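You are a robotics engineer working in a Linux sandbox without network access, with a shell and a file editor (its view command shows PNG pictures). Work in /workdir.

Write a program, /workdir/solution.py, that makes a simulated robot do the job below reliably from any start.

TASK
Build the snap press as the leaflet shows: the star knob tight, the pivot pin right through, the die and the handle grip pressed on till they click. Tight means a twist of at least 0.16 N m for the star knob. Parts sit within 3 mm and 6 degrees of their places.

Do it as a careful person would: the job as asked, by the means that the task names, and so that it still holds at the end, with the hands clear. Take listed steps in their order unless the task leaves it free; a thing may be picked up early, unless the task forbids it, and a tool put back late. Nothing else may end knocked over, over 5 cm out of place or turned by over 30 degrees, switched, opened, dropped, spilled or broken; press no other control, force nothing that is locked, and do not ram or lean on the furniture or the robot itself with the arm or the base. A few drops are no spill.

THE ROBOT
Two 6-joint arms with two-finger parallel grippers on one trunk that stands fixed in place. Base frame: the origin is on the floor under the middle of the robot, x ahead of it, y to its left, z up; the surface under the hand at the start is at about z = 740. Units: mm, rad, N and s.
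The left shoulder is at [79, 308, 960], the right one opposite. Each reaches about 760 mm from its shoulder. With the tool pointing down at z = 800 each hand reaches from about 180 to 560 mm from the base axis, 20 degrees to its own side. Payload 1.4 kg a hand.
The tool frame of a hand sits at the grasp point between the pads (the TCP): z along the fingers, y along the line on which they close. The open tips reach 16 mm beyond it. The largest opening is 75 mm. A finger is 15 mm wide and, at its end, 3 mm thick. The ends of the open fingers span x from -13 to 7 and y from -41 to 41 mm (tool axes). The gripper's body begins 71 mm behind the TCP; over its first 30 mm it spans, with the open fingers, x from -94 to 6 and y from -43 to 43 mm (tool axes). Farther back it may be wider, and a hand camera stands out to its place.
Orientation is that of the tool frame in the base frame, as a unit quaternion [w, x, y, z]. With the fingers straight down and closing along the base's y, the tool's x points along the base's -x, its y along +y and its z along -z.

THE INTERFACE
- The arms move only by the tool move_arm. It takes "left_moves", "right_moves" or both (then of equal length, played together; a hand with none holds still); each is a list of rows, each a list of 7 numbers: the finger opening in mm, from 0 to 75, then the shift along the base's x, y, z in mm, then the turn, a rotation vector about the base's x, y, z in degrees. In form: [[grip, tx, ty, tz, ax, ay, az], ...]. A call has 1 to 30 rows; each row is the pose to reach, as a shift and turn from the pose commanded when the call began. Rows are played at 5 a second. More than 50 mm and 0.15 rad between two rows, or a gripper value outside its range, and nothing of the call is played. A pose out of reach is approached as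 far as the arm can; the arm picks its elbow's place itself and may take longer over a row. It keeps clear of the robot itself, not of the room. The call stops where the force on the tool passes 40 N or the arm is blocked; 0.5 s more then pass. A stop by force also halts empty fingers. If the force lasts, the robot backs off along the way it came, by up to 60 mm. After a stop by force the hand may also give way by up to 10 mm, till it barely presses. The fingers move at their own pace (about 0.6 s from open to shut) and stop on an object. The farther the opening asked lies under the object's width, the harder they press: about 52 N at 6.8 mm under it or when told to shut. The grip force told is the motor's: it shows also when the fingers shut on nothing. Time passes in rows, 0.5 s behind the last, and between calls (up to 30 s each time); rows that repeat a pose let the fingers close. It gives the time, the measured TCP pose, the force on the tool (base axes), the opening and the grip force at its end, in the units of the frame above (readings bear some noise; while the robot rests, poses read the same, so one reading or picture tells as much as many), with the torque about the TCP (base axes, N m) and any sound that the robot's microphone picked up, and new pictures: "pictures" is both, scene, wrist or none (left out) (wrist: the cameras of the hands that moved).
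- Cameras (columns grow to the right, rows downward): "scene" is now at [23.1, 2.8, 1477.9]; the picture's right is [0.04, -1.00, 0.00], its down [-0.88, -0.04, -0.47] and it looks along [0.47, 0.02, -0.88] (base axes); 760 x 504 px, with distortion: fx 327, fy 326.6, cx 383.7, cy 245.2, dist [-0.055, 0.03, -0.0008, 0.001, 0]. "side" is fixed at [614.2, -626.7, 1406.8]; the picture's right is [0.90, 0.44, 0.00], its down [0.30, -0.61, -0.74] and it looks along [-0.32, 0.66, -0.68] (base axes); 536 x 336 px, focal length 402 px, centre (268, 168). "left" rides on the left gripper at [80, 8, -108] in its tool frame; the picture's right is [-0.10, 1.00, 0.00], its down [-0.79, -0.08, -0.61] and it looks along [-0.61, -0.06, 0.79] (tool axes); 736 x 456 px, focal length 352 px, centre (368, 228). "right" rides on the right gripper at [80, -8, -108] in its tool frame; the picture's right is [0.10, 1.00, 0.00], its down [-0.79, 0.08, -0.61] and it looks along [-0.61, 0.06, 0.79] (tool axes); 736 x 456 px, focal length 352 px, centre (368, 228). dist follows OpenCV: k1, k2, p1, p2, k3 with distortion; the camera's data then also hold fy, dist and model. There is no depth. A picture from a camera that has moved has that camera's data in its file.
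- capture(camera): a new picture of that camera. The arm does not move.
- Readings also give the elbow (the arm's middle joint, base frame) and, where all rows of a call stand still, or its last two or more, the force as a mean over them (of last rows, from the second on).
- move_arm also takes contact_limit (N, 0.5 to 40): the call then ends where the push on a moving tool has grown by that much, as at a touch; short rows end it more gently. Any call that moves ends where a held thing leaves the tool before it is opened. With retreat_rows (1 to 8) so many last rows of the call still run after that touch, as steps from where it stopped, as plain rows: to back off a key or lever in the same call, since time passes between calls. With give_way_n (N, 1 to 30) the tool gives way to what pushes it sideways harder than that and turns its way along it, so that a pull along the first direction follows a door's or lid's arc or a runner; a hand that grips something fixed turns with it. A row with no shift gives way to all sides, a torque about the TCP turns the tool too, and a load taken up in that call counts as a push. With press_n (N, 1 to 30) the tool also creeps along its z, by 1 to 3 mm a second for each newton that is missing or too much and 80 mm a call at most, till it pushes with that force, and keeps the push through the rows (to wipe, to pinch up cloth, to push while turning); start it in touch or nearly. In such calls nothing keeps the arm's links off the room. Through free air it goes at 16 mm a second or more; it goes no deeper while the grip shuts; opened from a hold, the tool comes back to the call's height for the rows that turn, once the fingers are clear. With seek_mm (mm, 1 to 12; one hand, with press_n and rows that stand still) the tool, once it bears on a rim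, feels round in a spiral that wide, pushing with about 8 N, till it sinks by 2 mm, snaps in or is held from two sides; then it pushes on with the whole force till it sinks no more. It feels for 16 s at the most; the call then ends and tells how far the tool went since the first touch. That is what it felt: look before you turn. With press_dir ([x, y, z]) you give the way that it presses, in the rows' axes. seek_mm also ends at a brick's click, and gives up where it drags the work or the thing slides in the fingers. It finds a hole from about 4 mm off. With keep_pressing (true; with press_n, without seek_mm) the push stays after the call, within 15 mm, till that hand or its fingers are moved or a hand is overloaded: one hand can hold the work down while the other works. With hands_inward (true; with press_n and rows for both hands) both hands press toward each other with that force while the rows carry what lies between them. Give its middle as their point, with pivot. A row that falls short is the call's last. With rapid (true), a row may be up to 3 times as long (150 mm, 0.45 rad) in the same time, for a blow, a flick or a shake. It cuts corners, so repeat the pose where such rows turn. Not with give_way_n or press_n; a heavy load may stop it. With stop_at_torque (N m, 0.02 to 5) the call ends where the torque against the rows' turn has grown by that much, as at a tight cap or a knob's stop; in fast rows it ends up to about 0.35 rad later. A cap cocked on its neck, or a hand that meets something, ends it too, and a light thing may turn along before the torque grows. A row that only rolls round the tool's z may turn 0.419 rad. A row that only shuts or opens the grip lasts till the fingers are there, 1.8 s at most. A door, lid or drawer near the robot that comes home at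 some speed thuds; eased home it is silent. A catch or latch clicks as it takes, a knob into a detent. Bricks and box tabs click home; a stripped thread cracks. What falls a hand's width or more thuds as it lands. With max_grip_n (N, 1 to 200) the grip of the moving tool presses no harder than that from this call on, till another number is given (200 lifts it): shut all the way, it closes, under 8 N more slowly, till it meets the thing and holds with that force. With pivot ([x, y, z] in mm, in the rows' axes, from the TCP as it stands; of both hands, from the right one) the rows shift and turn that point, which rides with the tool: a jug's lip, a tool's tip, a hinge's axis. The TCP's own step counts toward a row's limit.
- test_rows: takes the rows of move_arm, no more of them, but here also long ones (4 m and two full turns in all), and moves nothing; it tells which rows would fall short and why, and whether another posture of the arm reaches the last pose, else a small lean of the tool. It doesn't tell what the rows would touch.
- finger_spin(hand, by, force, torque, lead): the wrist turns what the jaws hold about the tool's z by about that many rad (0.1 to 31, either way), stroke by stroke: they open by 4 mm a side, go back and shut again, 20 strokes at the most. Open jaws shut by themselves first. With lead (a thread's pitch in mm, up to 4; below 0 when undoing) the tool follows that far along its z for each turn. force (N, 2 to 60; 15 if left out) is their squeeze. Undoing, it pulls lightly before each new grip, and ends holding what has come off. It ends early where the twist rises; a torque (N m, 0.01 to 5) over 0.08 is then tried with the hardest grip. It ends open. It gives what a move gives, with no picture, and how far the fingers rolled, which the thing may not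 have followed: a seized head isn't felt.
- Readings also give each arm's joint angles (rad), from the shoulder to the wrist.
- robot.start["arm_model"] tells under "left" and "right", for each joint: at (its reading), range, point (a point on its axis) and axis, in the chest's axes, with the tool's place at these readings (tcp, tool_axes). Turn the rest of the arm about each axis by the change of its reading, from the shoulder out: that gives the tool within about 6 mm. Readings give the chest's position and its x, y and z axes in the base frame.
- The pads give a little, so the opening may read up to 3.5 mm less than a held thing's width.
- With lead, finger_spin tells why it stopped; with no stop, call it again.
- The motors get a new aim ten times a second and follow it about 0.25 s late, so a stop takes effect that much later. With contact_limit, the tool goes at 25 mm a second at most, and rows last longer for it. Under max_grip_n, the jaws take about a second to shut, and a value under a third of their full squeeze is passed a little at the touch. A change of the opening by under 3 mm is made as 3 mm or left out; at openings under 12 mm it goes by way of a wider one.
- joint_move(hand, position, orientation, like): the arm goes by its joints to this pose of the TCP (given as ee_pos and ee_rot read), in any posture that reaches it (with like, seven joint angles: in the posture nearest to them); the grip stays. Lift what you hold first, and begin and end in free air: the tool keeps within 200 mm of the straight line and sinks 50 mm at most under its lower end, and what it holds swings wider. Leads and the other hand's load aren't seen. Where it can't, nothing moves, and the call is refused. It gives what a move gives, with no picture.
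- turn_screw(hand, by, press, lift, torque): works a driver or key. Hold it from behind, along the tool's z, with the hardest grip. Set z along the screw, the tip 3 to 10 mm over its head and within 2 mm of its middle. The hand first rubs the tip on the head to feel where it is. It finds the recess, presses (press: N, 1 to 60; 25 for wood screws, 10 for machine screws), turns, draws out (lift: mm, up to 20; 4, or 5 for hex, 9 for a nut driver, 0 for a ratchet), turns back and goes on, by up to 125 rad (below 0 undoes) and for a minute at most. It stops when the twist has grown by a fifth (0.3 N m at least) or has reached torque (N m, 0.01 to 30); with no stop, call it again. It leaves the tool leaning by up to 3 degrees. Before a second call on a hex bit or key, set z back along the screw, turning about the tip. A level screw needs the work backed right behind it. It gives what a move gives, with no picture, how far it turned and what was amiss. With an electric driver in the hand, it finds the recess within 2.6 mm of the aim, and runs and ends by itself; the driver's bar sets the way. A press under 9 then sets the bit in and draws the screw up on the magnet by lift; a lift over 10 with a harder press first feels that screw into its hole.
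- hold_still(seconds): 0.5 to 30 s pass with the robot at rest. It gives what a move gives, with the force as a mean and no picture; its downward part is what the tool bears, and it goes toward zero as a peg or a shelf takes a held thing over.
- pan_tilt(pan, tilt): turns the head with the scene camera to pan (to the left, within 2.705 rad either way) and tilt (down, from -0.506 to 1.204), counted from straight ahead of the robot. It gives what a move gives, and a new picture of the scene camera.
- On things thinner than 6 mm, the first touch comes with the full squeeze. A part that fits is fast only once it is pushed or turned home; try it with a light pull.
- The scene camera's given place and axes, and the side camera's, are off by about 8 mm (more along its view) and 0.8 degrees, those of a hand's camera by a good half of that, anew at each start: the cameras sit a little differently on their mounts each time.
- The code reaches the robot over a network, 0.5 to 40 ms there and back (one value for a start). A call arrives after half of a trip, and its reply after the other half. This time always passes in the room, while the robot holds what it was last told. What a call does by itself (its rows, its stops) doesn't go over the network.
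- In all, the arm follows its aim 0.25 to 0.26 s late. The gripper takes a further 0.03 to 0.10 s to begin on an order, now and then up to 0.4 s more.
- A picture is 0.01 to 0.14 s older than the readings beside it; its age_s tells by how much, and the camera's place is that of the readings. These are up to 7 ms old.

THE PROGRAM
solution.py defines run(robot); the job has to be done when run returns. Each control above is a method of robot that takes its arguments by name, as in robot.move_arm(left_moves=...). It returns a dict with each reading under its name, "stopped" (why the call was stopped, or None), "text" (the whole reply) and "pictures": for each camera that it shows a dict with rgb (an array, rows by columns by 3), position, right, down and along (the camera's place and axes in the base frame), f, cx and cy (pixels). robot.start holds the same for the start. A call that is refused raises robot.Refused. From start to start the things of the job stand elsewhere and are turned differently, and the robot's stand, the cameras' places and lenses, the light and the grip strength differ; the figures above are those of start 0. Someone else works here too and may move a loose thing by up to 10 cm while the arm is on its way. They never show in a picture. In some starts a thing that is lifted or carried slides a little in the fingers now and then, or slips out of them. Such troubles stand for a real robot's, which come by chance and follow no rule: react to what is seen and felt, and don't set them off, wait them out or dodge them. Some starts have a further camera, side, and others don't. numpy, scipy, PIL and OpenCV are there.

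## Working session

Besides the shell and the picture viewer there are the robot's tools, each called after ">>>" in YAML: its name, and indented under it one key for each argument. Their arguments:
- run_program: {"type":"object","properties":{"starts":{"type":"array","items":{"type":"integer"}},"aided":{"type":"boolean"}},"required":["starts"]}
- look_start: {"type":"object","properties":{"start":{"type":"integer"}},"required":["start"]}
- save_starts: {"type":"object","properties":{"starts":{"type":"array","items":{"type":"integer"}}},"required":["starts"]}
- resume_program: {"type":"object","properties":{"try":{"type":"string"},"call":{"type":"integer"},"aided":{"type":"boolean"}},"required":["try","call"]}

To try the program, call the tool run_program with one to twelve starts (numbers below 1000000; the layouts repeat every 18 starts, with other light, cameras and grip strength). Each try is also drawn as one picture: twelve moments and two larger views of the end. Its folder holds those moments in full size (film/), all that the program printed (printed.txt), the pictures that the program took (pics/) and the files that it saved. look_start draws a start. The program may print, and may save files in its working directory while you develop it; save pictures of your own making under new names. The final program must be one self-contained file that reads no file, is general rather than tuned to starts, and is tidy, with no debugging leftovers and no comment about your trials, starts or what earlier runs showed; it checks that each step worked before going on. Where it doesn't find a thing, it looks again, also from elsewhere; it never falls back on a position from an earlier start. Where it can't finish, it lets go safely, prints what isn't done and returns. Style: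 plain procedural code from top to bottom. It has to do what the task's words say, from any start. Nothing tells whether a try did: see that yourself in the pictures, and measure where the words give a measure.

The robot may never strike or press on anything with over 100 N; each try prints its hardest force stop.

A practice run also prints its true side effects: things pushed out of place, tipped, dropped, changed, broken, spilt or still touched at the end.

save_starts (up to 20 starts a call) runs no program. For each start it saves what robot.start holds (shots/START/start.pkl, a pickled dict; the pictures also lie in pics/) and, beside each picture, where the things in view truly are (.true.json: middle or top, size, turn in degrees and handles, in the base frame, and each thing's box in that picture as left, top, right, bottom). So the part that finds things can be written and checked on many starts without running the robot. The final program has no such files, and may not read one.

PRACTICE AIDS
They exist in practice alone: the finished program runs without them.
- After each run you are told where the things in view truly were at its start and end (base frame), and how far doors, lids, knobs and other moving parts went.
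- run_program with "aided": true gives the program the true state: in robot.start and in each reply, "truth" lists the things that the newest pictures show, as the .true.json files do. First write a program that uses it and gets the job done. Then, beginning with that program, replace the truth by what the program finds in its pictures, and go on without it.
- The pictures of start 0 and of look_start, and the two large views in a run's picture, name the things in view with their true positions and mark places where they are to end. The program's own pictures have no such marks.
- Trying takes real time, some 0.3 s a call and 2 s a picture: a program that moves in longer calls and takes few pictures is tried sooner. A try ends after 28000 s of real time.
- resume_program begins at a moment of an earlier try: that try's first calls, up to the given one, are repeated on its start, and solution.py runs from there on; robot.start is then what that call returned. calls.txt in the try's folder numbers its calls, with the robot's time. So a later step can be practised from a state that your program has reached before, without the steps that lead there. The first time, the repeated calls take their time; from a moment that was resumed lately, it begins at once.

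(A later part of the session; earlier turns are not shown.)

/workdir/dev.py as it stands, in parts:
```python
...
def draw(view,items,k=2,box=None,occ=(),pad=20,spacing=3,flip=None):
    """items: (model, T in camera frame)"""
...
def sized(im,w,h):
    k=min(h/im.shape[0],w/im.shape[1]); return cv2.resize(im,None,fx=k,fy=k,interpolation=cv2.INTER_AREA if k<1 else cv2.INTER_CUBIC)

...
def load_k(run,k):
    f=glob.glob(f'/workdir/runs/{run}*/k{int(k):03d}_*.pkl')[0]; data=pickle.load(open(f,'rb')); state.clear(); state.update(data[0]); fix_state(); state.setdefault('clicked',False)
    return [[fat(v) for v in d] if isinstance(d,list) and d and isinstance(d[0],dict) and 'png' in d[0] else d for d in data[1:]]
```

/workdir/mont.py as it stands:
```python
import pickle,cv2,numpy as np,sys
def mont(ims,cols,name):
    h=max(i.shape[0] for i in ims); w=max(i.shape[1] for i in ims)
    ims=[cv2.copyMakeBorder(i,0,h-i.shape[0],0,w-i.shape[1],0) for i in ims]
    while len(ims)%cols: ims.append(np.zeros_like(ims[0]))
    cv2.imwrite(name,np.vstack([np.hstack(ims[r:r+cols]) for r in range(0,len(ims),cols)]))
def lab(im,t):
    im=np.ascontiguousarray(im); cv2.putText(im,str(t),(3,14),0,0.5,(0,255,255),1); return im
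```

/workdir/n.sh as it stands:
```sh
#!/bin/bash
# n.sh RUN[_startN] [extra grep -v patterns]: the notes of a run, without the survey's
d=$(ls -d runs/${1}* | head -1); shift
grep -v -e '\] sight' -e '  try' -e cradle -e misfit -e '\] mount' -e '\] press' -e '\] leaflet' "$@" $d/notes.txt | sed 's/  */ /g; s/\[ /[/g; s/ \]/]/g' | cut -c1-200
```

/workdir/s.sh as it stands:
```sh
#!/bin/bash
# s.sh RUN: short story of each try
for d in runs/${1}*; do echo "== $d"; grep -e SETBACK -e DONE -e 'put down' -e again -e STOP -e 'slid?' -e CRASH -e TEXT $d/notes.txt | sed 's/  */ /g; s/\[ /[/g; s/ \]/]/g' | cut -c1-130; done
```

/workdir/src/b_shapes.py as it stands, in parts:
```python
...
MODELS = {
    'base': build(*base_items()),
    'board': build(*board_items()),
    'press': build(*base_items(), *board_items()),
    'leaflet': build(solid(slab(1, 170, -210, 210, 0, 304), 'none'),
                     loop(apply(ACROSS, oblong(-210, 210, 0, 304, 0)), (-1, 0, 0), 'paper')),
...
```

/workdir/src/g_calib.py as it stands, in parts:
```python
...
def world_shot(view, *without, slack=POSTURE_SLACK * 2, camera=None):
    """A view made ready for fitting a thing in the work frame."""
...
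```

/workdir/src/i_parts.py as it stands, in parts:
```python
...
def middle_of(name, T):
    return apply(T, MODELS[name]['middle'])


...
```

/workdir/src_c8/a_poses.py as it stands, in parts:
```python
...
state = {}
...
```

>>> run_program:
  starts: [96,99,100,102]

```text
start 96: the program ran to its end; ended at 1355 s after 902 calls; force stops 0; side effects: none; picture: runs/042_start96/film.png
truly, at the start (base frame, mm): press head middle [610.0, -93.0, 790.0], turned 179.0 degrees; return spring middle [355.0, 546.0, 750.0], turned 23.0 degrees; press ram middle [563.0, 208.0, 794.0], turned 50.0 degrees; press lever middle [430.0, -87.0, 769.0], turned 71.0 degrees; pivot pin middle [350.0, -130.0, 767.0], turned -90.0 degrees; lower die middle [392.0, 492.0, 749.0], turned 117.0 degrees; star knob middle [340.0, -75.0, 760.0], turned -136.0 degrees; handle grip middle [435.0, 370.0, 766.0], turned 177.0 degrees; coiled strap middle [361.0, 731.0, 749.0], turned 90.0 degrees; snap press base middle [485.0, 152.0, 814.0], turned -90.0 degrees; snap press work board middle [435.0, 150.0, 759.0], turned -90.0 degrees; folded orange pouch middle [460.0, 715.0, 749.0], turned -96.0 degrees
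truly, at the end (base frame, mm): press head middle [485.0, 139.0, 877.0], turned -90.0 degrees; return spring middle [486.0, 190.0, 874.0], turned 167.0 degrees; press ram middle [485.0, 190.0, 850.0], turned 47.0 degrees; press lever middle [485.0, 204.0, 906.0], turned 96.0 degrees; pivot pin middle [481.0, 151.0, 907.0], turned -86.0 degrees; lower die middle [486.0, 190.0, 779.0], turned -42.0 degrees; star knob middle [485.0, 90.0, 875.0], turned -97.0 degrees; handle grip middle [484.0, 276.0, 905.0], turned 180.0 degrees; coiled strap middle [361.0, 731.0, 749.0], turned 90.0 degrees
truly, parts that move: pink mailer right inner wall turns from 90 (shut) to 0 (open) degrees: 0 at the start, 0 to 0 on the way, 0 at the end; pink mailer right wall top turns from 90 (shut) to 0 (open) degrees: 0 at the start, 0 to 0 on the way, 0 at the end; pink mailer right outer wall turns from 90 (shut) to 0 (open) degrees: -0 at the start, -0 to -0 on the way, -0 at the end; pink mailer right front ear turns from 90 (shut) to 0 (open) degrees: -0 at the start, -0 to -0 on the way, -0 at the end; pink mailer right lid wing turns from 90 (shut) to 0 (open) degrees: 0 at the start, 0 to 0 on the way, 0 at the end
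The press is built.

start 99: the program ran to its end; ended at 2402 s after 1387 calls; force stops 0; side effects: none; picture: runs/042_start99/film.png
truly, at the start (base frame, mm): press head middle [400.0, -318.0, 787.0], turned 11.0 degrees; return spring middle [315.0, 298.0, 750.0], turned 102.0 degrees; press ram middle [623.0, -15.0, 794.0], turned -128.0 degrees; press lever middle [480.0, -187.0, 769.0], turned 76.0 degrees; pivot pin middle [400.0, -230.0, 767.0], turned -90.0 degrees; lower die middle [358.0, 378.0, 761.0], turned -152.0 degrees; star knob middle [376.0, -136.0, 760.0], turned -66.0 degrees; handle grip middle [485.0, 270.0, 766.0], turned 177.0 degrees; coiled strap middle [411.0, 631.0, 749.0], turned 90.0 degrees; folded orange pouch middle [510.0, 615.0, 749.0], turned -96.0 degrees; snap press base middle [535.0, 52.0, 814.0], turned -90.0 degrees; snap press work board middle [485.0, 50.0, 759.0], turned -90.0 degrees
truly, at the end (base frame, mm): press head middle [581.0, -165.0, 877.0], turned -40.0 degrees; return spring middle [542.0, -133.0, 874.0], turned 51.0 degrees; press ram middle [565.0, 249.0, 794.0], turned -142.0 degrees; press lever middle [479.0, -190.0, 770.0], turned -90.0 degrees; pivot pin middle [400.0, -230.0, 767.0], turned -90.0 degrees; lower die middle [543.0, -131.0, 779.0], turned 60.0 degrees; star knob middle [618.0, -197.0, 876.0], turned -30.0 degrees; handle grip middle [485.0, 270.0, 766.0], turned 179.0 degrees; coiled strap middle [411.0, 631.0, 749.0], turned 90.0 degrees; folded orange pouch middle [510.0, 615.0, 749.0], turned -96.0 degrees
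truly, parts that move: pink mailer right inner wall turns from 90 (shut) to 0 (open) degrees: 0 at the start, 0 to 0 on the way, 0 at the end; pink mailer right wall top turns from 90 (shut) to 0 (open) degrees: 0 at the start, 0 to 0 on the way, 0 at the end; pink mailer right front ear turns from 90 (shut) to 0 (open) degrees: -0 at the start, -0 to -0 on the way, -0 at the end; pink mailer right outer wall turns from 90 (shut) to 0 (open) degrees: -0 at the start, -0 to -0 on the way, -0 at the end; pink mailer right back ear turns from 90 (shut) to 0 (open) degrees: 0 at the start, 0 to 0 on the way, 0 at the end
Setback: no free way for the right arm
Setback: no free way for the right arm
Setback: the ram was not found
Setback: the ram was not found
Setback: the ram was not found
Setback: the ram was not found
Setback: the ram was not found
Setback: the ram was not found
Setback: the ram was not found
Setback: the ram was not found
Not done: ram, lever, pin, grip

start 100: the program ran to its end; ended at 2503 s after 1382 calls; force stops 0; side effects: none; picture: runs/042_start100/film.png
truly, at the start (base frame, mm): press head middle [554.0, -107.0, 792.0], turned -108.0 degrees; return spring middle [280.0, 238.0, 750.0], turned -90.0 degrees; press ram middle [332.0, 213.0, 794.0], turned 153.0 degrees; press lever middle [430.0, -87.0, 769.0], turned 74.0 degrees; pivot pin middle [350.0, -130.0, 767.0], turned -90.0 degrees; lower die middle [361.0, 457.0, 761.0], turned 100.0 degrees; star knob middle [324.0, -78.0, 760.0], turned -86.0 degrees; handle grip middle [435.0, 370.0, 766.0], turned 177.0 degrees; snap press work board middle [435.0, 150.0, 759.0], turned -90.0 degrees; snap press base middle [485.0, 152.0, 814.0], turned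 -90.0 degrees
truly, at the end (base frame, mm): press head middle [485.0, 139.0, 877.0], turned -90.0 degrees; return spring middle [485.0, 190.0, 874.0], turned 4.0 degrees; press ram middle [517.0, 348.0, 794.0], turned 35.0 degrees; press lever middle [430.0, -87.0, 769.0], turned 74.0 degrees; pivot pin middle [350.0, -130.0, 767.0], turned -90.0 degrees; lower die middle [485.0, 190.0, 779.0], turned 119.0 degrees; star knob middle [485.0, 90.0, 876.0], turned 11.0 degrees; handle grip middle [435.0, 370.0, 766.0], turned 177.0 degrees; coiled strap middle [361.0, 731.0, 749.0], turned 90.0 degrees
truly, parts that move: pink mailer right inner wall turns from 90 (shut) to 0 (open) degrees: 0 at the start, 0 to 0 on the way, 0 at the end; pink mailer right wall top turns from 90 (shut) to 0 (open) degrees: 0 at the start, 0 to 0 on the way, 0 at the end; pink mailer right outer wall turns from 90 (shut) to 0 (open) degrees: -0 at the start, -0 to -0 on the way, -0 at the end; pink mailer right back ear turns from 90 (shut) to 0 (open) degrees: 0 at the start, 0 to 0 on the way, 0 at the end
Setback: the ram was not found
Setback: the ram was not found
Setback: the ram was not found
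Setback: the ram was not found
Setback: the ram was not found
Setback: the ram was not found
Setback: the ram was not found
Setback: the ram was not found
Setback: the ram was not found
Not done: ram, lever, pin, grip

start 102: the program ran to its end; ended at 1633 s after 928 calls; force stops 0; side effects: none; picture: runs/042_start102/film.png
truly, at the start (base frame, mm): press head middle [321.0, -7.0, 792.0], turned 24.0 degrees; return spring middle [351.0, 276.0, 759.0], turned -105.0 degrees; press ram middle [586.0, 181.0, 751.0], turned -2.0 degrees; press lever middle [430.0, -187.0, 769.0], turned 83.0 degrees; pivot pin middle [350.0, -230.0, 767.0], turned -90.0 degrees; lower die middle [340.0, 373.0, 761.0], turned -36.0 degrees; star knob middle [299.0, -93.0, 760.0], turned 38.0 degrees; handle grip middle [435.0, 270.0, 766.0], turned 177.0 degrees; snap press work board middle [435.0, 50.0, 759.0], turned -90.0 degrees; snap press base middle [485.0, 52.0, 814.0], turned -90.0 degrees
truly, at the end (base frame, mm): press head middle [471.0, 39.0, 877.0], turned -82.0 degrees; return spring middle [463.0, 90.0, 874.0], turned 98.0 degrees; press ram middle [586.0, 181.0, 751.0], turned -1.0 degrees; press lever middle [430.0, -187.0, 769.0], turned 79.0 degrees; pivot pin middle [350.0, -230.0, 767.0], turned -90.0 degrees; lower die middle [465.0, 89.0, 779.0], turned 116.0 degrees; star knob middle [478.0, -10.0, 875.0], turned 87.0 degrees; handle grip middle [435.0, 270.0, 766.0], turned 177.0 degrees; coiled strap middle [361.0, 631.0, 749.0], turned 90.0 degrees; folded orange pouch middle [460.0, 615.0, 749.0], turned -96.0 degrees
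truly, parts that move: pink mailer right inner wall turns from 90 (shut) to 0 (open) degrees: 0 at the start, 0 to 0 on the way, 0 at the end; pink mailer right wall top turns from 90 (shut) to 0 (open) degrees: 0 at the start, 0 to 0 on the way, 0 at the end; pink mailer right outer wall turns from 90 (shut) to 0 (open) degrees: -0 at the start, -0 to -0 on the way, -0 at the end; pink mailer right back ear turns from 90 (shut) to 0 (open) degrees: 0 at the start, 0 to 0 on the way, 0 at the end; pink mailer right front ear turns from 90 (shut) to 0 (open) degrees: -0 at the start, -0 to -0 on the way, -0 at the end
Setback: the head is not in its seat
Setback: the cameras do not show the head in the hand
Setback: there is no place to put the head down
Setback: there is no place to put the head down
Setback: there is no place to put the head down
Setback: there is no place to put the head down
Setback: no hand gets at the ram
Setback: no hand gets at the ram
Setback: no hand gets at the ram
Setback: no hand gets at the ram
Setback: no way to hold the ram
Setback: no hand gets at the ram
Setback: no hand gets at the ram
Setback: no hand gets at the ram
Setback: no hand gets at the ram
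Setback: no way to hold the ram
Setback: no hand gets at the ram
Setback: no hand gets at the ram
Setback: no hand gets at the ram
Setback: no hand gets at the ram
Setback: no way to hold the ram
Setback: no hand gets at the ram
Setback: no hand gets at the ram
Setback: no hand gets at the ram
Setback: no hand gets at the ram
Setback: no way to hold the ram
Setback: no hand gets at the ram
Setback: no hand gets at the ram
Setback: no hand gets at the ram
Setback: no hand gets at the ram
Setback: no way to hold the ram
Setback: no hand gets at the ram
Setback: no hand gets at the ram
Setback: no hand gets at the ram
Setback: no hand gets at the ram
Setback: no way to hold the ram
Setback: no hand gets at the ram
Setback: no hand gets at the ram
Setback: no hand gets at the ram
Setback: no hand gets at the ram
Setback: no way to hold the ram
Setback: no hand gets at the ram
Setback: no hand gets at the ram
Setback: no hand gets at the ram
Setback: no hand gets at the ram
Setback: no way to hold the ram
Setback: no hand gets at the ram
Setback: no hand gets at the ram
Setback: no hand gets at the ram
Setback: no hand gets at the ram
Setback: no way to hold the ram
Not done: ram, lever, pin, grip
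```

```bash
cd /workdir; ./s.sh 042
```

```text
== runs/042_start100
[83 48] TEXT ['heard: snap'] {}
[90 50] DONE die k015@138 [0.5 -0.3 0.5 -0.4 -2.5 0.] True
[143 63] DONE head k034@213 [-0.3 0.3 2.2 -2. 0.1 0.] False
[480 75] DONE knob k050@573 [-0.3 -0.5 0.4 -0.7 0. 0.] False
[490 79] put down ram [30. 200. 0.] 1.0 0
[564 90] DONE spring k068@679 [1.2 0.2 -1.7 -1.5 1.3 0.] False
[573 95] again ram k069@693 0.0 [32.73 197.71 44.92]
[582 101] again ram k070@709 0.0 [63.48 552.76 12.05]
[606 115] again ram k071@753 0.0 [62.93 558.7 14.02]
[606 115] SETBACK the ram was not found k072@753
[613 120] again ram k074@766 0.0 [21.06 103.3 2.25]
[622 128] again ram k075@782 0.0 [36.78 203.06 45.12]
[646 142] again ram k076@826 0.0 [37.82 204.25 45.31]
[646 142] SETBACK the ram was not found k077@826
[651 145] DONE spring k080@836 [-0. -0.4 -3. -1.4 1.4 -0.] False
[660 150] again ram k081@850 0.0 [46.34 538.06 17.77]
[669 158] again ram k082@866 0.0 [32.79 197.96 44.81]
[693 174] again ram k083@910 0.15 [40.1 205.31 46.18]
[693 174] SETBACK the ram was not found k084@910
[700 179] again ram k086@923 0.1 [-200.29 -35.48 25.92]
[709 187] again ram k087@939 0.0 [32.55 198.13 45.07]
[733 204] again ram k088@983 0.16 [8.59 109.44 11.39]
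[733 204] SETBACK the ram was not found k089@983
[738 206] DONE spring k092@993 [-0.4 -0.8 -3.6 -0.6 0.6 -0.] False
[748 212] again ram k093@1008 0.17 [12.41 109.11 11.48]
[757 221] again ram k094@1024 0.0 [32.39 197.86 44.82]
[781 239] again ram k095@1068 0.17 [173.34 243.88 37.93]
[781 239] SETBACK the ram was not found k096@1068
[788 245] again ram k098@1081 0.0 [32.74 197.96 44.81]
[797 253] again ram k099@1097 0.18 [-230.98 -8. 39.26]
[821 269] again ram k100@1141 0.0 [32.44 198.04 44.99]
[821 269] SETBACK the ram was not found k101@1141
[825 272] DONE spring k104@1150 [-0.9 -1.4 -1.3 -3.2 0.3 0.] False
[834 277] again ram k105@1164 0.07 [-201.25 -42.63 26.34]
[843 286] again ram k106@1180 0.0 [58.91 551.77 14.74]
[867 304] again ram k107@1224 0.0 [56.42 560.6 11.65]
[867 304] SETBACK the ram was not found k108@1224
[874 310] again ram k110@1237 0.46 [46.29 -12.08 20.9]
[883 319] again ram k111@1253 0.0 [55.57 553.08 13.82]
[907 339] again ram k112@1297 0.03 [9.34 106.01 11.21]
[907 339] SETBACK the ram was not found k113@1297
[912 341] DONE spring k116@1307 [-0.4 1.5 -0. -4.7 0.3 -0.] False
[921 349] again ram k117@1321 0.0 [32.56 198.21 45.02]
[930 358] again ram k118@1337 0.0 [-127.53 550.29 12.16]
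[954 377] again ram k119@1381 0.21 [174.4 244.4 35.56]
[954 377] SETBACK the ram was not found k120@1381
== runs/042_start102
[91 50] TEXT ['heard: snap'] {}
[98 52] DONE die k019@150 [0.3 0. 0.1 -1. -1.7 0.] True
[160 61] TEXT ['stopped in row 6 (right hand): the held thing left the tool; the commanded pose is now the measured one'] {}
[160 61] STOP right stopped in row 6 (right hand): the held thing left the tool; the commanded pose is now the measured one [] [1.
[169 65] SETBACK the head is not in its seat k039@253
[185 75] again head k041@280 0.62 [-12.33 -10.52 127.87]
[194 76] slid? 0.25 0.41 [-4.7 -0.3 -4.2 0.6 -5.2 0.4]
[195 77] slid? 0.32 0.35 [0.4 0.1 0. -0.3 -0.1 0.3]
[201 80] slid? 0.3 0.32 [0.3 0.3 0.2 -0.4 -0.1 0.3]
[207 83] slid? 0.22 0.3 [-12.5 0.3 -0.1 0.5 -8.3 1.]
[208 85] SETBACK the cameras do not show the head in the hand k049@311
[210 88] SETBACK there is no place to put the head down k051@314
[210 91] SETBACK there is no place to put the head down k052@314
[210 94] SETBACK there is no place to put the head down k053@314
[210 97] SETBACK there is no place to put the head down k054@314
[211 98] slid? 0.34 0.36 [-9.3 -0.5 -3.6 0.1 -8.7 0.4]
[216 101] slid? 0.32 0.39 [-3.7 -0.5 -2.5 -0.1 -4.8 -0.3]
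[218 104] slid? 0.24 0.29 [-11.1 0.2 1.6 0.6 -6. 0.9]
[221 107] slid? 0.23 0.28 [-11.2 0.2 1.7 0.7 -6. 0.8]
[221 111] slid? 0.23 0.33 [-6.5 -0.2 -3.2 0.1 -7.2 0.2]
[255 117] slid? 0.36 0.35 [0.1 0.1 2. 0.1 0.2 -0.]
[258 118] DONE head k067@378 [0.1 -1.2 0.4 -1.1 -0.4 -0.1] False
[277 121] slid? 0.42 0.54 [-1.9 -0.7 1.6 0.1 0.9 -0.4]
[655 136] DONE knob k083@798 [-0.2 -0.7 0.5 -0.5 0.7 -0.] False
[712 146] DONE spring k100@875 [1.1 0. -1.2 -2.4 -1.4 0.] False
[712 149] SETBACK no hand gets at the ram k101@875
[712 152] SETBACK no hand gets at the ram k102@875
[712 155] SETBACK no hand gets at the ram k103@875
[712 157] SETBACK no hand gets at the ram k104@875
[712 167] SETBACK no way to hold the ram k105@875
[714 170] SETBACK no hand gets at the ram k107@878
[714 173] SETBACK no hand gets at the ram k108@878
[714 175] SETBACK no hand gets at the ram k109@878
[714 178] SETBACK no hand gets at the ram k110@878
[714 187] SETBACK no way to hold the ram k111@878
[718 199] DONE spring k114@887 [1. 0.5 -1.6 -1.7 -1.1 0.] False
[718 202] SETBACK no hand gets at the ram k115@887
[718 204] SETBACK no hand gets at the ram k116@887
[718 207] SETBACK no hand gets at the ram k117@887
[718 209] SETBACK no hand gets at the ram k118@887
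[718 219] SETBACK no way to hold the ram k119@887
[720 222] SETBACK no hand gets at the ram k121@890
[720 225] SETBACK no hand gets at the ram k122@890
[720 228] SETBACK no hand gets at the ram k123@890
[720 230] SETBACK no hand gets at the ram k124@890
[720 241] SETBACK no way to hold the ram k125@890
[724 243] DONE spring k128@899 [0.8 1. -1.5 -0.8 -0.4 0.] False
[724 246] SETBACK no hand gets at the ram k129@899
[724 248] SETBACK no hand gets at the ram k130@899
[724 251] SETBACK no hand gets at the ram k131@899
[724 253] SETBACK no hand gets at the ram k132@899
[724 262] SETBACK no way to hold the ram k133@899
[726 265] SETBACK no hand gets at the ram k135@902
[726 267] SETBACK no hand gets at the ram k136@902
[726 270] SETBACK no hand gets at the ram k137@902
[726 272] SETBACK no hand gets at the ram k138@902
[726 281] SETBACK no way to hold the ram k139@902
[730 284] DONE spring k142@911 [0.7 0.2 -3.7 -0.9 -0.2 0.] False
[730 287] SETBACK no hand gets at the ram k143@911
[730 289] SETBACK no hand gets at the ram k144@911
[730 291] SETBACK no hand gets at the ram k145@911
[730 293] SETBACK no hand gets at the ram k146@911
[730 302] SETBACK no way to hold the ram k147@911
[732 305] SETBACK no hand gets at the ram k149@914
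[732 308] SETBACK no hand gets at the ram k150@914
[732 310] SETBACK no hand gets at the ram k151@914
[732 313] SETBACK no hand gets at the ram k152@914
[732 321] SETBACK no way to hold the ram k153@914
[737 324] DONE spring k156@924 [0.7 0.3 -1.1 -0.6 0.3 -0.] False
[737 327] SETBACK no hand gets at the ram k157@924
[737 330] SETBACK no hand gets at the ram k158@924
[737 332] SETBACK no hand gets at the ram k159@924
[737 335] SETBACK no hand gets at the ram k160@924
[737 344] SETBACK no way to hold the ram k161@924
== runs/042_start96
[39 45] again die k002@71 0.3 [-91.03 346.22 0.44]
[48 48] again die k003@87 0.36 [-93.05 342.11 0.34]
[72 54] again die k004@131 0.38 [-92.79 342.3 0.32]
[126 60] TEXT ['heard: snap'] {}
[133 62] DONE die k020@215 [-0.7 -0.2 0.4 -0.6 2.2 0.] True
[141 64] slid? 0.35 0.34 [-0.7 0.1 0.1 -0.3 -0.1 -0.]
[142 64] slid? 0.28 0.25 [-0.4 0.1 0.2 -0.3 -1.2 -0.]
[150 67] slid? 0.25 0.24 [-4. 0.1 -1.9 0. -0.6 -0.2]
[155 70] slid? 0.26 0.25 [-0.7 0.1 0.3 -0. -0.4 -0.2]
[160 73] slid? 0.27 0.25 [-5.4 0.1 -2.8 0. -0.7 -0.2]
[163 76] slid? 0.25 0.25 [-1.1 0.1 0.4 0. 0. -0.2]
[163 80] slid? 0.25 0.25 [-1. 0.1 0.4 0. -0. -0.2]
[181 85] slid? 0.27 0.27 [-0.9 0.1 0.3 -0.2 0.2 -0.1]
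[184 87] DONE head k037@286 [-1. -1. -1.2 -1.3 0. 0.1] False
[358 99] DONE knob k053@483 [-0.4 0.2 0.2 -0.3 0.5 -0.] False
[415 109] DONE spring k074@564 [-0.2 0.4 -0.8 -0.9 0.5 0.] False
[468 115] DONE ram k089@635 [-0. 1.2 0.2 1.3 -0.3 -0.] False
[523 125] DONE lever k110@716 [-0.3 -1.6 -0.3 -0.3 0.5 -0.2] False
[583 134] DONE pin k124@797 [0.9 -0.3 2.8 0.2 -0.2 0.] False
[643 142] TEXT ['heard: snap'] {}
[653 148] DONE grip k143@891 [1.4 -2. 0.1 0.2 0.3 0.] True
[657 150] DONE pin k145@899 [0.9 -0.6 1.4 0.7 -1.1 -0.] True
== runs/042_start99
[86 54] TEXT ['heard: snap'] {}
[94 56] DONE die k015@142 [0.2 -0.5 0.1 -2.2 -1.2 0.] True
[105 61] put down head [-145.3 -83.17 0.] 1.0 0
[176 67] DONE head k031@244 [0.9 -0.2 0.5 -1.4 -0. 0.] False
[189 70] slid? 0.37 0.51 [-0. 0.3 -1. 0. -3.3 0.4]
[550 88] DONE knob k047@641 [-0.4 -0.9 0.5 -0.4 0.4 0.] False
[603 97] DONE spring k064@714 [0.4 0.2 -1.9 1. -0.6 -0.] False
[615 99] put down ram [30. 200. 0.] 0.31 0
[645 101] SETBACK no free way for the right arm k068@760
[645 102] SETBACK no free way for the right arm k069@760
[654 107] again ram k071@775 0.0 [29.7 199.59 44.65]
[663 113] again ram k072@791 0.0 [29.75 199.54 44.53]
[687 127] again ram k073@835 0.0 [29.81 199.56 44.47]
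[687 127] SETBACK the ram was not found k074@835
[691 130] DONE spring k077@844 [-0.5 0. -2.4 0.4 -0.4 0.] False
[700 134] again ram k078@858 0.0 [29.94 199.55 44.47]
[709 141] again ram k079@874 0.0 [45.84 548.16 13.64]
[733 157] again ram k080@918 0.0 [29.78 199.49 44.48]
[733 157] SETBACK the ram was not found k081@918
[740 162] again ram k083@931 0.15 [-197.27 56.19 46.05]
[749 171] again ram k084@947 0.0 [29.54 199.73 44.63]
[773 186] again ram k085@991 0.0 [29.68 199.4 44.54]
[773 186] SETBACK the ram was not found k086@991
[777 188] DONE spring k089@1000 [0.8 0.7 -1.3 0.6 -1. -0.] False
[786 192] again ram k090@1014 0.0 [29.3 199.95 44.83]
[795 199] again ram k091@1030 0.0 [29.5 199.75 44.78]
[819 215] again ram k092@1074 0.0 [29.77 199.56 44.74]
[819 215] SETBACK the ram was not found k093@1074
[826 221] again ram k095@1087 0.24 [5.59 111.22 13.29]
[835 229] again ram k096@1103 0.0 [29.92 199.78 44.44]
[859 244] again ram k097@1147 0.0 [29.81 199.85 44.47]
[859 244] SETBACK the ram was not found k098@1147
[863 247] DONE spring k101@1156 [0.2 0.1 -1.1 0.5 -0.7 -0.] False
[872 252] again ram k102@1170 0.0 [29.43 199.59 44.72]
[881 260] again ram k103@1186 0.0 [29.46 199.59 44.67]
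[905 278] again ram k104@1230 0.0 [29.37 199.62 44.72]
[905 278] SETBACK the ram was not found k105@1230
[912 284] again ram k107@1243 0.0 [30.13 199.38 44.45]
[921 291] again ram k108@1259 0.0 [62.49 549.81 13.49]
[945 310] again ram k109@1303 0.0 [29.56 199.52 44.71]
[945 310] SETBACK the ram was not found k110@1303
[949 312] DONE spring k113@1312 [-0.1 0.9 -1.5 2.6 -0.5 0.] False
[958 317] again ram k114@1326 0.2 [28.56 -134.42 6.41]
[967 325] again ram k115@1342 0.0 [29.56 199.5 44.69]
[991 344] again ram k116@1386 0.0 [29.82 199.61 44.6]
[991 344] SETBACK the ram was not found k117@1386
```

View /workdir/runs/042_start99/film.png

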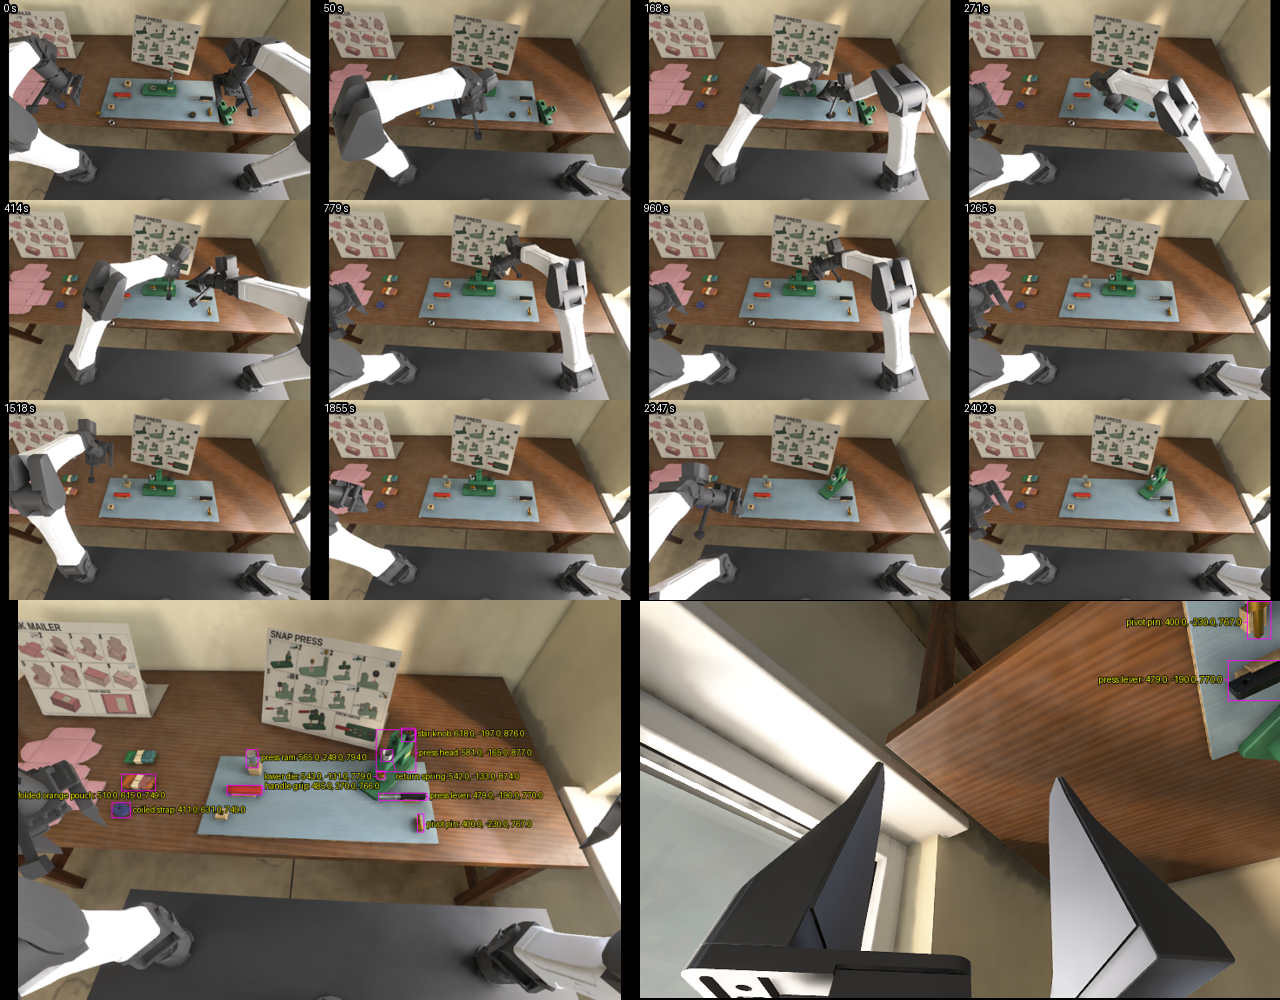

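```bash
cd /workdir; ./n.sh 042_start99 | sed -n '/k093/,$p' | head -120; cat dev.py | head -60; ls runs/042_start99 | head -30; ls runs/042_start99/pics | wc -l
```

```text
[819 215] SETBACK the ram was not found k093@1074
[819 215] anchor None 0.77 262 [-0.1 -0.2 0.1 -0. 0.1 -0.]
[819 216] base k094@1075 0.29 0.49 0.5 [0.2 -0.1 0. 0. -0. 0.]
[826 221] again ram k095@1087 0.24 [5.59 111.22 13.29]
[835 229] again ram k096@1103 0.0 [29.92 199.78 44.44]
[859 244] again ram k097@1147 0.0 [29.81 199.85 44.47]
[859 244] SETBACK the ram was not found k098@1147
[859 244] anchor None 0.77 262 [-0.1 -0.2 0.1 -0. 0.1 -0.]
[859 245] base k099@1148 0.26 0.49 0.5 [0.2 -0. 0. 0. -0. 0.]
[861 246] watch [50.39 12.61 154.98] own [-407.73 296.62 243.9] 1810
[863 246] watch [-84.42 88.86 73.97] own [51.03 14.17 156.97] 1187
[863 246] anchor left 0.53 103 [-0.2 0.5 -0.8 -0. -0.1 -0.2]
[863 246] anchor right 0.59 65 [-0.3 0.7 -0.9 0.1 0. 0.]
[863 246] receiver head 0.54 197 [0.1 -0.4 0.4 -0.4 -0. -0.6]
[863 247] anchor left 0.54 49 [-0.3 -0.6 -0.3 0.4 -0.4 -0.1]
[863 247] anchor right 0.53 147 [0. 0.1 0.4 -0.4 0.1 0.]
[863 247] measure spring k100@1156 0.58 [45, 60] [0.59 0.61] by [-0.3 -0.1 0.2 0.1 -0.1 -0.3] seat [0.2 -0.2 -1.1 -0.6 -0.7 0.] sd [0.27 0.25 0.31]
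[863 247] DONE spring k101@1156 [0.2 0.1 -1.1 0.5 -0.7 -0.] False
[872 252] again ram k102@1170 0.0 [29.43 199.59 44.72]
[881 260] again ram k103@1186 0.0 [29.46 199.59 44.67]
[905 278] again ram k104@1230 0.0 [29.37 199.62 44.72]
[905 278] SETBACK the ram was not found k105@1230
[905 278] anchor None 0.77 262 [-0.1 -0.2 0.1 -0. 0.1 -0.]
[905 278] base k106@1231 0.28 0.49 0.5 [0.2 -0.1 0. 0. -0. 0.]
[912 284] again ram k107@1243 0.0 [30.13 199.38 44.45]
[921 291] again ram k108@1259 0.0 [62.49 549.81 13.49]
[945 310] again ram k109@1303 0.0 [29.56 199.52 44.71]
[945 310] SETBACK the ram was not found k110@1303
[945 310] anchor None 0.77 261 [-0.1 -0.2 0.1 -0. 0.1 -0.]
[945 310] base k111@1304 0.3 0.49 0.5 [0.2 -0.1 0. 0. -0. 0.]
[947 311] watch [-18.93 -15.32 151.9] own [-406.73 295.1 243.56] 1818
[949 312] watch [-159.85 -33.07 -25.18] own [-20.22 -14.66 153.94] 942
[949 312] anchor left 0.54 89 [-0.6 -0.2 0.4 -0. 0. -0.1]
[949 312] anchor right 0.0 0 [0. 0. 0. 0. 0. 0.]
[949 312] receiver head 0.72 179 [-0. -0.2 -0. -0.2 0.4 -0.5]
[949 312] anchor left 0.59 44 [-0.3 -0.1 -0.5 0.1 -0. -0.]
[949 312] anchor right 0.76 134 [1.6 -1. 0.2 -0. -0. -0.2]
[949 312] measure spring k112@1312 0.62 [62, 40] [0.74 0.51] by [-0.4 0.7 -0.3 1.7 0.6 0.] seat [0.9 0.3 -1.5 0.2 -2.6 0.] sd [0.23 0.28 0.31]
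[949 312] DONE spring k113@1312 [-0.1 0.9 -1.5 2.6 -0.5 0.] False
[958 317] again ram k114@1326 0.2 [28.56 -134.42 6.41]
[967 325] again ram k115@1342 0.0 [29.56 199.5 44.69]
[991 344] again ram k116@1386 0.0 [29.82 199.61 44.6]
[991 344] SETBACK the ram was not found k117@1386
[991 344] anchor None 0.78 260 [-0.1 -0.2 0.1 -0.1 0.1 -0.]
[991 344] base k118@1387 166.98 0.17 0.01 [26.4 -116.1 0. -0. -0. -31.1]
import glob
for f in sorted(glob.glob('/workdir/src/[a-y]_*.py')): exec(compile(open(f).read(),f,'exec'))
from mont import mont,lab
def note(*a): print(*[round(float(x),2) if isinstance(x,(float,np.floating)) else x for x in a])
def fat(v):
    v=dict(v); v['rgb']=cv2.imdecode(v.pop('png'),1); v.setdefault('partner',(75,shift(0,0,3000))); v.setdefault('arms',[v['other']] if 'other' in v else []); return v
def load(path):
    s,views=pickle.load(open(path,'rb'))[:2]; state.clear(); state.update(s); refresh(); return [fat(v) for v in views]
def draw(view,items,k=2,box=None,occ=(),pad=20,spacing=3,flip=None):
    """items: (model, T in camera frame)"""
    im=cv2.resize(view['rgb'][:,:,::-1],None,fx=k,fy=k,interpolation=cv2.INTER_CUBIC); allp=[]
    for i,(m,T) in enumerate(items):
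        o=outline(view,m,T,[x for j,x in enumerate(items) if j!=i]+list(occ),spacing)
        for p,inn in zip(o['uv'],o['faint']):
            cv2.circle(im,tuple(np.round(((p+.5)*k-.5)*8).astype(int)),6,(0,255,255) if inn else (255,0,255),-1,cv2.LINE_AA,3)
        if i==0 or box=='all': allp.append(o['uv'])
    if box in('auto','all'):
        P=np.vstack(allp)
        if len(P)==0: return im[:50,:50]
        a=np.maximum(P.min(0)-pad,0)*k; b=(P.max(0)+pad)*k; im=im[int(a[1]):int(b[1]),int(a[0]):int(b[0])]
    elif box: im=im[int(box[1]*k):int(box[3]*k),int(box[0]*k):int(box[2]*k)]
    if flip if flip is not None else 'hand' in view: im=im[::-1,::-1]
    return np.ascontiguousarray(im)
def sized(im,w,h):
    k=min(h/im.shape[0],w/im.shape[1]); return cv2.resize(im,None,fx=k,fy=k,interpolation=cv2.INTER_AREA if k<1 else cv2.INTER_CUBIC)

import json
LONG={'head':'press head','spring':'return spring','ram':'press ram','lever':'press lever','pin':'pivot pin','die':'lower die','knob':'star knob','grip':'handle grip'}
def truth(start):
    T={}
    for f in glob.glob(f'/workdir/shots/{start%18}/pics/*.true.json'):
        for t in json.load(open(f))['things']: T[t['name']]=t
    o=np.array(T['snap press work board']['centre'])+[50,0,0]; o[2]=749
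    return {k:(np.array(T[n]['centre'])-o,T[n]['tilt'],T[n]['yaw']) for k,n in LONG.items()}

def refresh():
    fix_state()
    state['fixtures']={'table':(block(-2000,2000,-2000,2000,-60,TABLE_Z),np.eye(4)),'board':(block(*BOARD,TABLE_Z,0),np.eye(4))}
def load_state(r):
    state.clear(); state.update(pickle.load(open(f'/workdir/states/{r}.pkl','rb'))); refresh()
def load_k(run,k):
    f=glob.glob(f'/workdir/runs/{run}*/k{int(k):03d}_*.pkl')[0]; data=pickle.load(open(f,'rb')); state.clear(); state.update(data[0]); fix_state(); state.setdefault('clicked',False)
    return [[fat(v) for v in d] if isinstance(d,list) and d and isinstance(d[0],dict) and 'png' in d[0] else d for d in data[1:]]
calls.txt
film
film.png
k001_survey.pkl
k002_look.pkl
k003_hold.pkl
k004_hold.pkl
k005_hold.pkl
k006_measure.pkl
k007_hold.pkl
k008_measure.pkl
k009_hold.pkl
k010_measure.pkl
k011_hold.pkl
k012_measure.pkl
k013_measure.pkl
k014_measure.pkl
k015_done.pkl
k016_look.pkl
k017_hold.pkl
k018_hold.pkl
k019_look.pkl
k020_hold.pkl
k021_hold.pkl
k022_hold.pkl
k023_measure.pkl
k024_hold.pkl
k025_measure.pkl
k026_hold.pkl
k027_measure.pkl
800
```

```bash
cd /workdir; ./n.sh 042_start99 | sed -n '/DONE spring k064/,/k071/p' | head -120; cat vk.py
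```

```text
[603 97] DONE spring k064@714 [0.4 0.2 -1.9 1. -0.6 -0.] False
[603 98] plan ram right [30. 200. 0.] score 0.04 start 1.0 goal 0.0 sure 0.38 w 29.0 lean 74.48 best [0.04 1.] [0.77 0.]
[607 99] last look ram k065@719 0.74 97 [0.5 1.92 0.01]
[614 99] at grasp [0.1 -0.4 -0. 0. 0. 0.3] [-0.4 0.3 0.2] 27.6
[615 99] hold ram k066@728 w 27.6 score 0.7 124 [-0.2 0.2 0. -0.1 -0.1 -0.1] F [6.7 1.78 -4.]
[615 99] put down ram [30. 200. 0.] 0.31 0
[616 99] hold ram k067@730 w 27.6 score 0.74 125 [-0.1 0.2 -0. -0.1 -0.5 0.1] F [-0.5 -0.6 -1.4]
[619 99] feed [0.7 0.5 46.9 -0.2 -0.1 -0.] trails 5.9 f -2.4 F [-6.42 -9.19 -1.] w 27.6 19
[620 99] feed [0.3 1. 46.1 0.1 0. -0.1] trails 5.9 f -1.71 F [0.4 1.7 -1.] w 27.6 19
[621 99] feed [-0.7 -0.7 40.1 -0.2 0.2 -0.2] trails 0.16 f -0.8 F [0.7 -0.2 -1.4] w 27.6 19
[622 99] feed [-0.9 0.2 39.4 -0.1 0.2 0.2] trails 1.92 f -0.8 F [-0.8 -0.4 -1.] w 27.6 19
[623 99] feed [-0.7 0.4 35.9 -0.1 0.3 0.1] trails 0.97 f -0.8 F [-2.11 -3.1 -1.4] w 27.6 19
[624 99] feed [-0.4 0.8 31.1 0.3 -0.2 0.1] trails 0.97 f -1.72 F [0.5 0.3 -2.1] w 27.6 19
[625 99] feed [-0.3 -0. 30.1 0.1 -0.2 0.1] trails 0.97 f -1.14 F [-0.5 -1.5 -1.] w 27.6 19
[626 99] feed [0.6 -0.2 30. 0.2 -0.2 0.1] trails 0.97 f -0.17 F [5.91 6.09 -2.7] w 27.6 19
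[627 99] feed [-0.2 -0.3 27.2 -0. 0. -0.2] trails 0.97 f -0.3 F [-1.8 -1.7 -1.] w 27.6 19
[628 99] feed [0.5 1. 26.7 0.2 -0.2 -0.2] trails 0.97 f 0.49 F [-1.81 -2.8 -1.4] w 27.6 19
[629 99] feed [0.5 -0.3 22.5 -0.3 -0. 0.] trails 0.97 f -0.17 F [5.01 6.09 -2.4] w 27.6 19
[630 99] feed [1. -1. 17.8 -0. -0.1 -0.3] trails 0.97 f -1.04 F [-0.6 -0.7 -2.4] w 28.0 19
[631 99] feed [-0.3 0.2 16.9 -0.1 -0.1 -0.2] trails 0.97 f -0.4 F [-2.01 -3.3 -1.2] w 27.6 19
[632 99] feed [0. 0.8 12.2 0.1 -0.1 0.1] trails 0.97 f -1.31 F [-5.92 -7.49 0.5] w 27.6 19
[633 99] feed [0.1 0.7 12.3 0.1 -0.1 0.1] trails 0.97 f -0.26 F [0.3 0.9 -1.8] w 27.6 19
[634 99] feed [0.6 0.4 11.7 0.1 -0.1 0.] trails 0.97 f 0.51 F [-1.51 -2.3 0.6] w 27.6 19
[635 99] feed [-0.2 -0.1 7.9 0. -0. -0.2] trails 0.97 f 0.0 F [4.81 4.49 -2.2] w 27.6 19
[636 99] feed [0.3 0.4 7.2 0.2 -0.2 -0.1] trails 0.97 f 0.7 F [1.6 1. -0.7] w 27.6 19
[637 99] feed [-1.2 0. 2.6 -0.1 0.1 -0.] trails 0.97 f -0.14 F [2.61 2.69 -1.] w 27.6 19
[638 99] feed [-0.4 0.7 2.1 0.2 -0. 0.] trails 0.97 f 0.68 F [4.71 5.19 -2.3] w 27.6 19
[639 99] feed [-0.1 -0.8 -2.2 -0.1 0.2 -0.] trails 0.97 f -0.07 F [-7.52 -7.88 0.9] w 27.6 19
[640 99] feed [0.2 1.6 -0.7 0.5 -0.1 0.] trails 0.97 f 1.53 F [1.91 2.3 -1.5] w 27.6 19
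[642 99] eased [0.6 1.2 -0.8 0.4 -0.2 0.] [1.8 1. -2.6]
[642 99] down [-0.5 -0.1 -0.9 -0.1 -0.1 -0.1] [1.8 1. -2.6]
[645 99] lies 0.0 [-0. -0.8 0.5 -0.1 -1.1 -4.5]
[645 101] SETBACK no free way for the right arm k068@760
[645 102] SETBACK no free way for the right arm k069@760
[647 102] anchor None 0.77 260 [-0. -0.1 0. -0. 0. -0.]
[647 103] base k070@763 1.37 0.49 0.49 [0.7 -0.1 -0. 0. 0. -0.4]
[654 107] again ram k071@775 0.0 [29.7 199.59 44.65]
"""vk.py RUN k008,k009 [name] : draws kept views with the part's outline"""
from dev import *
import sys
d=sorted(glob.glob('runs/'+sys.argv[1]+'*'))[0]; ims=[]
plain='-p' in sys.argv; full='-f' in sys.argv
for k in sys.argv[2].split(','):
    f=glob.glob(f'{d}/k{int(k):03d}_*.pkl')[0]; data=pickle.load(open(f,'rb')); state.clear(); state.update(data[0]); fix_state()
    views=[fat(v) for v in data[1]]; name=sys.argv[3]
    T=data[3] if len(data)>3 else state['things'][name]
    for v in views:
        if '-1' in sys.argv and v is not views[0]: continue
        p=world_shot(v,name)
        if len(data)>3:
            import dev; dev.note=lambda *a:None
            p0=anchored(world_shot(v,'base',slack=camera_doubt(v)*2),MODELS['base'],np.eye(4)); p=world_shot(v,name,camera=inv(p0['look']))
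        c=project(v,apply(p['look'],middle_of(name,T))); r=max(60,1.6*norm(MODELS[name]['V']-MODELS[name]['middle']).max()*v['f']/norm(apply(p['look'],middle_of(name,T))))
        box=None if full else (max(c[0]-r,0),max(c[1]-r,0),max(c[0]+r,60),max(c[1]+r,60))
        im=draw(v,[] if plain else [(MODELS[name],p['look']@T)],k=1 if full else 4,box=box,occ=p['others'])
        if im.size: ims.append(lab(im if full else sized(im,420,420),f'{k} {v["hand"]}'))
mont(ims,2 if full else 4,'v/a.png')
```

```bash
cd /workdir; cat > t32.py <<'E'
from dev import *
import sys
run,k=sys.argv[1],sys.argv[2]
views=load_k(run,k)[0]
print(len(views), [ (n, middle_of(n,T).round()) for n,T in state['things'].items()])
ims=[]
for i,v in enumerate(views):
    p=world_shot(v,'base')
    im=draw(v,[(MODELS['base'],p['look']@state['things']['base'])],k=1)
    ims.append(lab(sized(im,300,200),f'{i} {v["hand"]}'))
mont(ims,6,'v/a.png')
E
python3 t32.py 042_start99 116; sed -n '1310,1390p' runs/042_start99/calls.txt | cut -c1-150; ./n.sh 042_start99 >/dev/null; sed -n '/k113/,$p' runs/042_start99/notes.txt | grep sight | cut -c1-60 | tr '\n' ';'
```

```text
32 [('base', array([ 0.,  2., 65.])), ('board', array([-50.,   0.,  15.])), ('leaflet', array([338., -23.,  80.])), ('head', array([  1., -11., 128.])), ('grip', array([-50., 220.,  17.])), ('lever', array([ -55., -237.,   20.])), ('pin', array([-135., -280.,   17.])), ('die', array([-0., 40., 30.])), ('spring', array([  2.,  40., 123.])), ('knob', array([ -0., -61., 127.]))]
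1310 2246.8 s move_arm
1311 2246.8 s capture
1312 2246.8 s capture
1313 2251.2 s move_arm
1314 2257.8 s move_arm
1315 2259.1 s move_arm
1316 2263.3 s move_arm
1317 2263.3 s capture
1318 2266.1 s move_arm
1319 2266.1 s capture
1320 2269.1 s move_arm
1321 2269.1 s capture
1322 2271.7 s move_arm
1323 2271.7 s capture
1324 2273.9 s move_arm
1325 2273.9 s capture
1326 2278.3 s move_arm
1327 2282.5 s move_arm
1328 2287.1 s move_arm
1329 2287.1 s capture
1330 2289.5 s move_arm
1331 2289.5 s capture
1332 2292.0 s move_arm
1333 2292.0 s capture
1334 2294.8 s move_arm
1335 2294.8 s capture
1336 2297.6 s move_arm
1337 2297.6 s capture
1338 2300.6 s move_arm
1339 2300.6 s capture
1340 2302.8 s move_arm
1341 2302.8 s capture
1342 2306.1 s move_arm
1343 2313.3 s move_arm
1344 2317.3 s move_arm
1345 2317.3 s capture
1346 2321.2 s move_arm
1347 2321.2 s capture
1348 2324.2 s move_arm
1349 2324.2 s capture
1350 2328.0 s move_arm
1351 2328.0 s capture
1352 2332.4 s move_arm
1353 2332.4 s capture
1354 2336.3 s move_arm
1355 2336.3 s capture
1356 2340.6 s move_arm
1357 2340.6 s capture
1358 2343.8 s move_arm
1359 2343.8 s capture
1360 2346.7 s move_arm
1361 2346.7 s capture
1362 2350.2 s move_arm
1363 2350.2 s capture
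1364 2353.7 s move_arm
1365 2355.0 s move_arm
1366 2360.0 s move_arm
1367 2360.0 s capture
1368 2362.7 s move_arm
1369 2362.7 s capture
1370 2365.5 s move_arm
1371 2365.5 s capture
1372 2368.5 s move_arm
1373 2368.5 s capture
1374 2370.9 s move_arm
1375 2370.9 s capture
1376 2373.3 s move_arm
1377 2373.3 s capture
1378 2375.5 s move_arm
1379 2375.5 s capture
1380 2378.5 s move_arm
1381 2378.5 s capture
1382 2381.1 s move_arm
1383 2381.1 s capture
1384 2384.9 s move_arm
1385 2384.9 s capture
1386 2389.1 s move_arm
1387 2401.6 s pan_tilt
[953 313] sight left 0.2 0.39 406;[954 313] sight left 0.2 0.77 250;[955 313] sight left 0.2 0.4 394;[956 313] sight left 0.2 0.4 371;[957 313] sight left 0.2 0.39 319;[960 317] sight left 0.2 0.3 408;[961 317] sight left 0.2 0.44 415;[962 317] sight left 0.2 0.49 370;[963 318] sight left 0.2 0.48 359;[964 318] sight left 0.2 0.56 368;[965 319] sight left 0.2 0.36 351;[966 319] sight left 0.2 0.37 246;[969 325] sight left 0.2 0.41 436;[970 326] sight left 0.2 0.27 230;[971 326] sight left 0.2 0.37 282;[972 326] sight left 0.21 0.85 52;[973 327] sight left 0.2 0.46 114;[974 327] sight left 0.2 0.73 159;[975 328] sight left 0.2 0.49 330;[976 328] sight left 0.21 0.56 300;[977 329] sight left 0.2 0.6 459;[978 329] sight left 0.2 0.46 421;[981 330] sight right 0.2 0.43 443;[982 330] sight right 0.21 0.63 536;[983 331] sight right 0.21 0.59 184;[984 331] sight right 0.2 0.46 439;[985 331] sight right 0.21 0.46 421;[986 332] sight right 0.2 0.38 332;[987 332] sight right 0.2 0.15 111;[988 332] sight right 0.2 0.37 276;[989 332] sight right 0.2 0.36 263;[990 332] sight right 0.22 0.45 287;
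```

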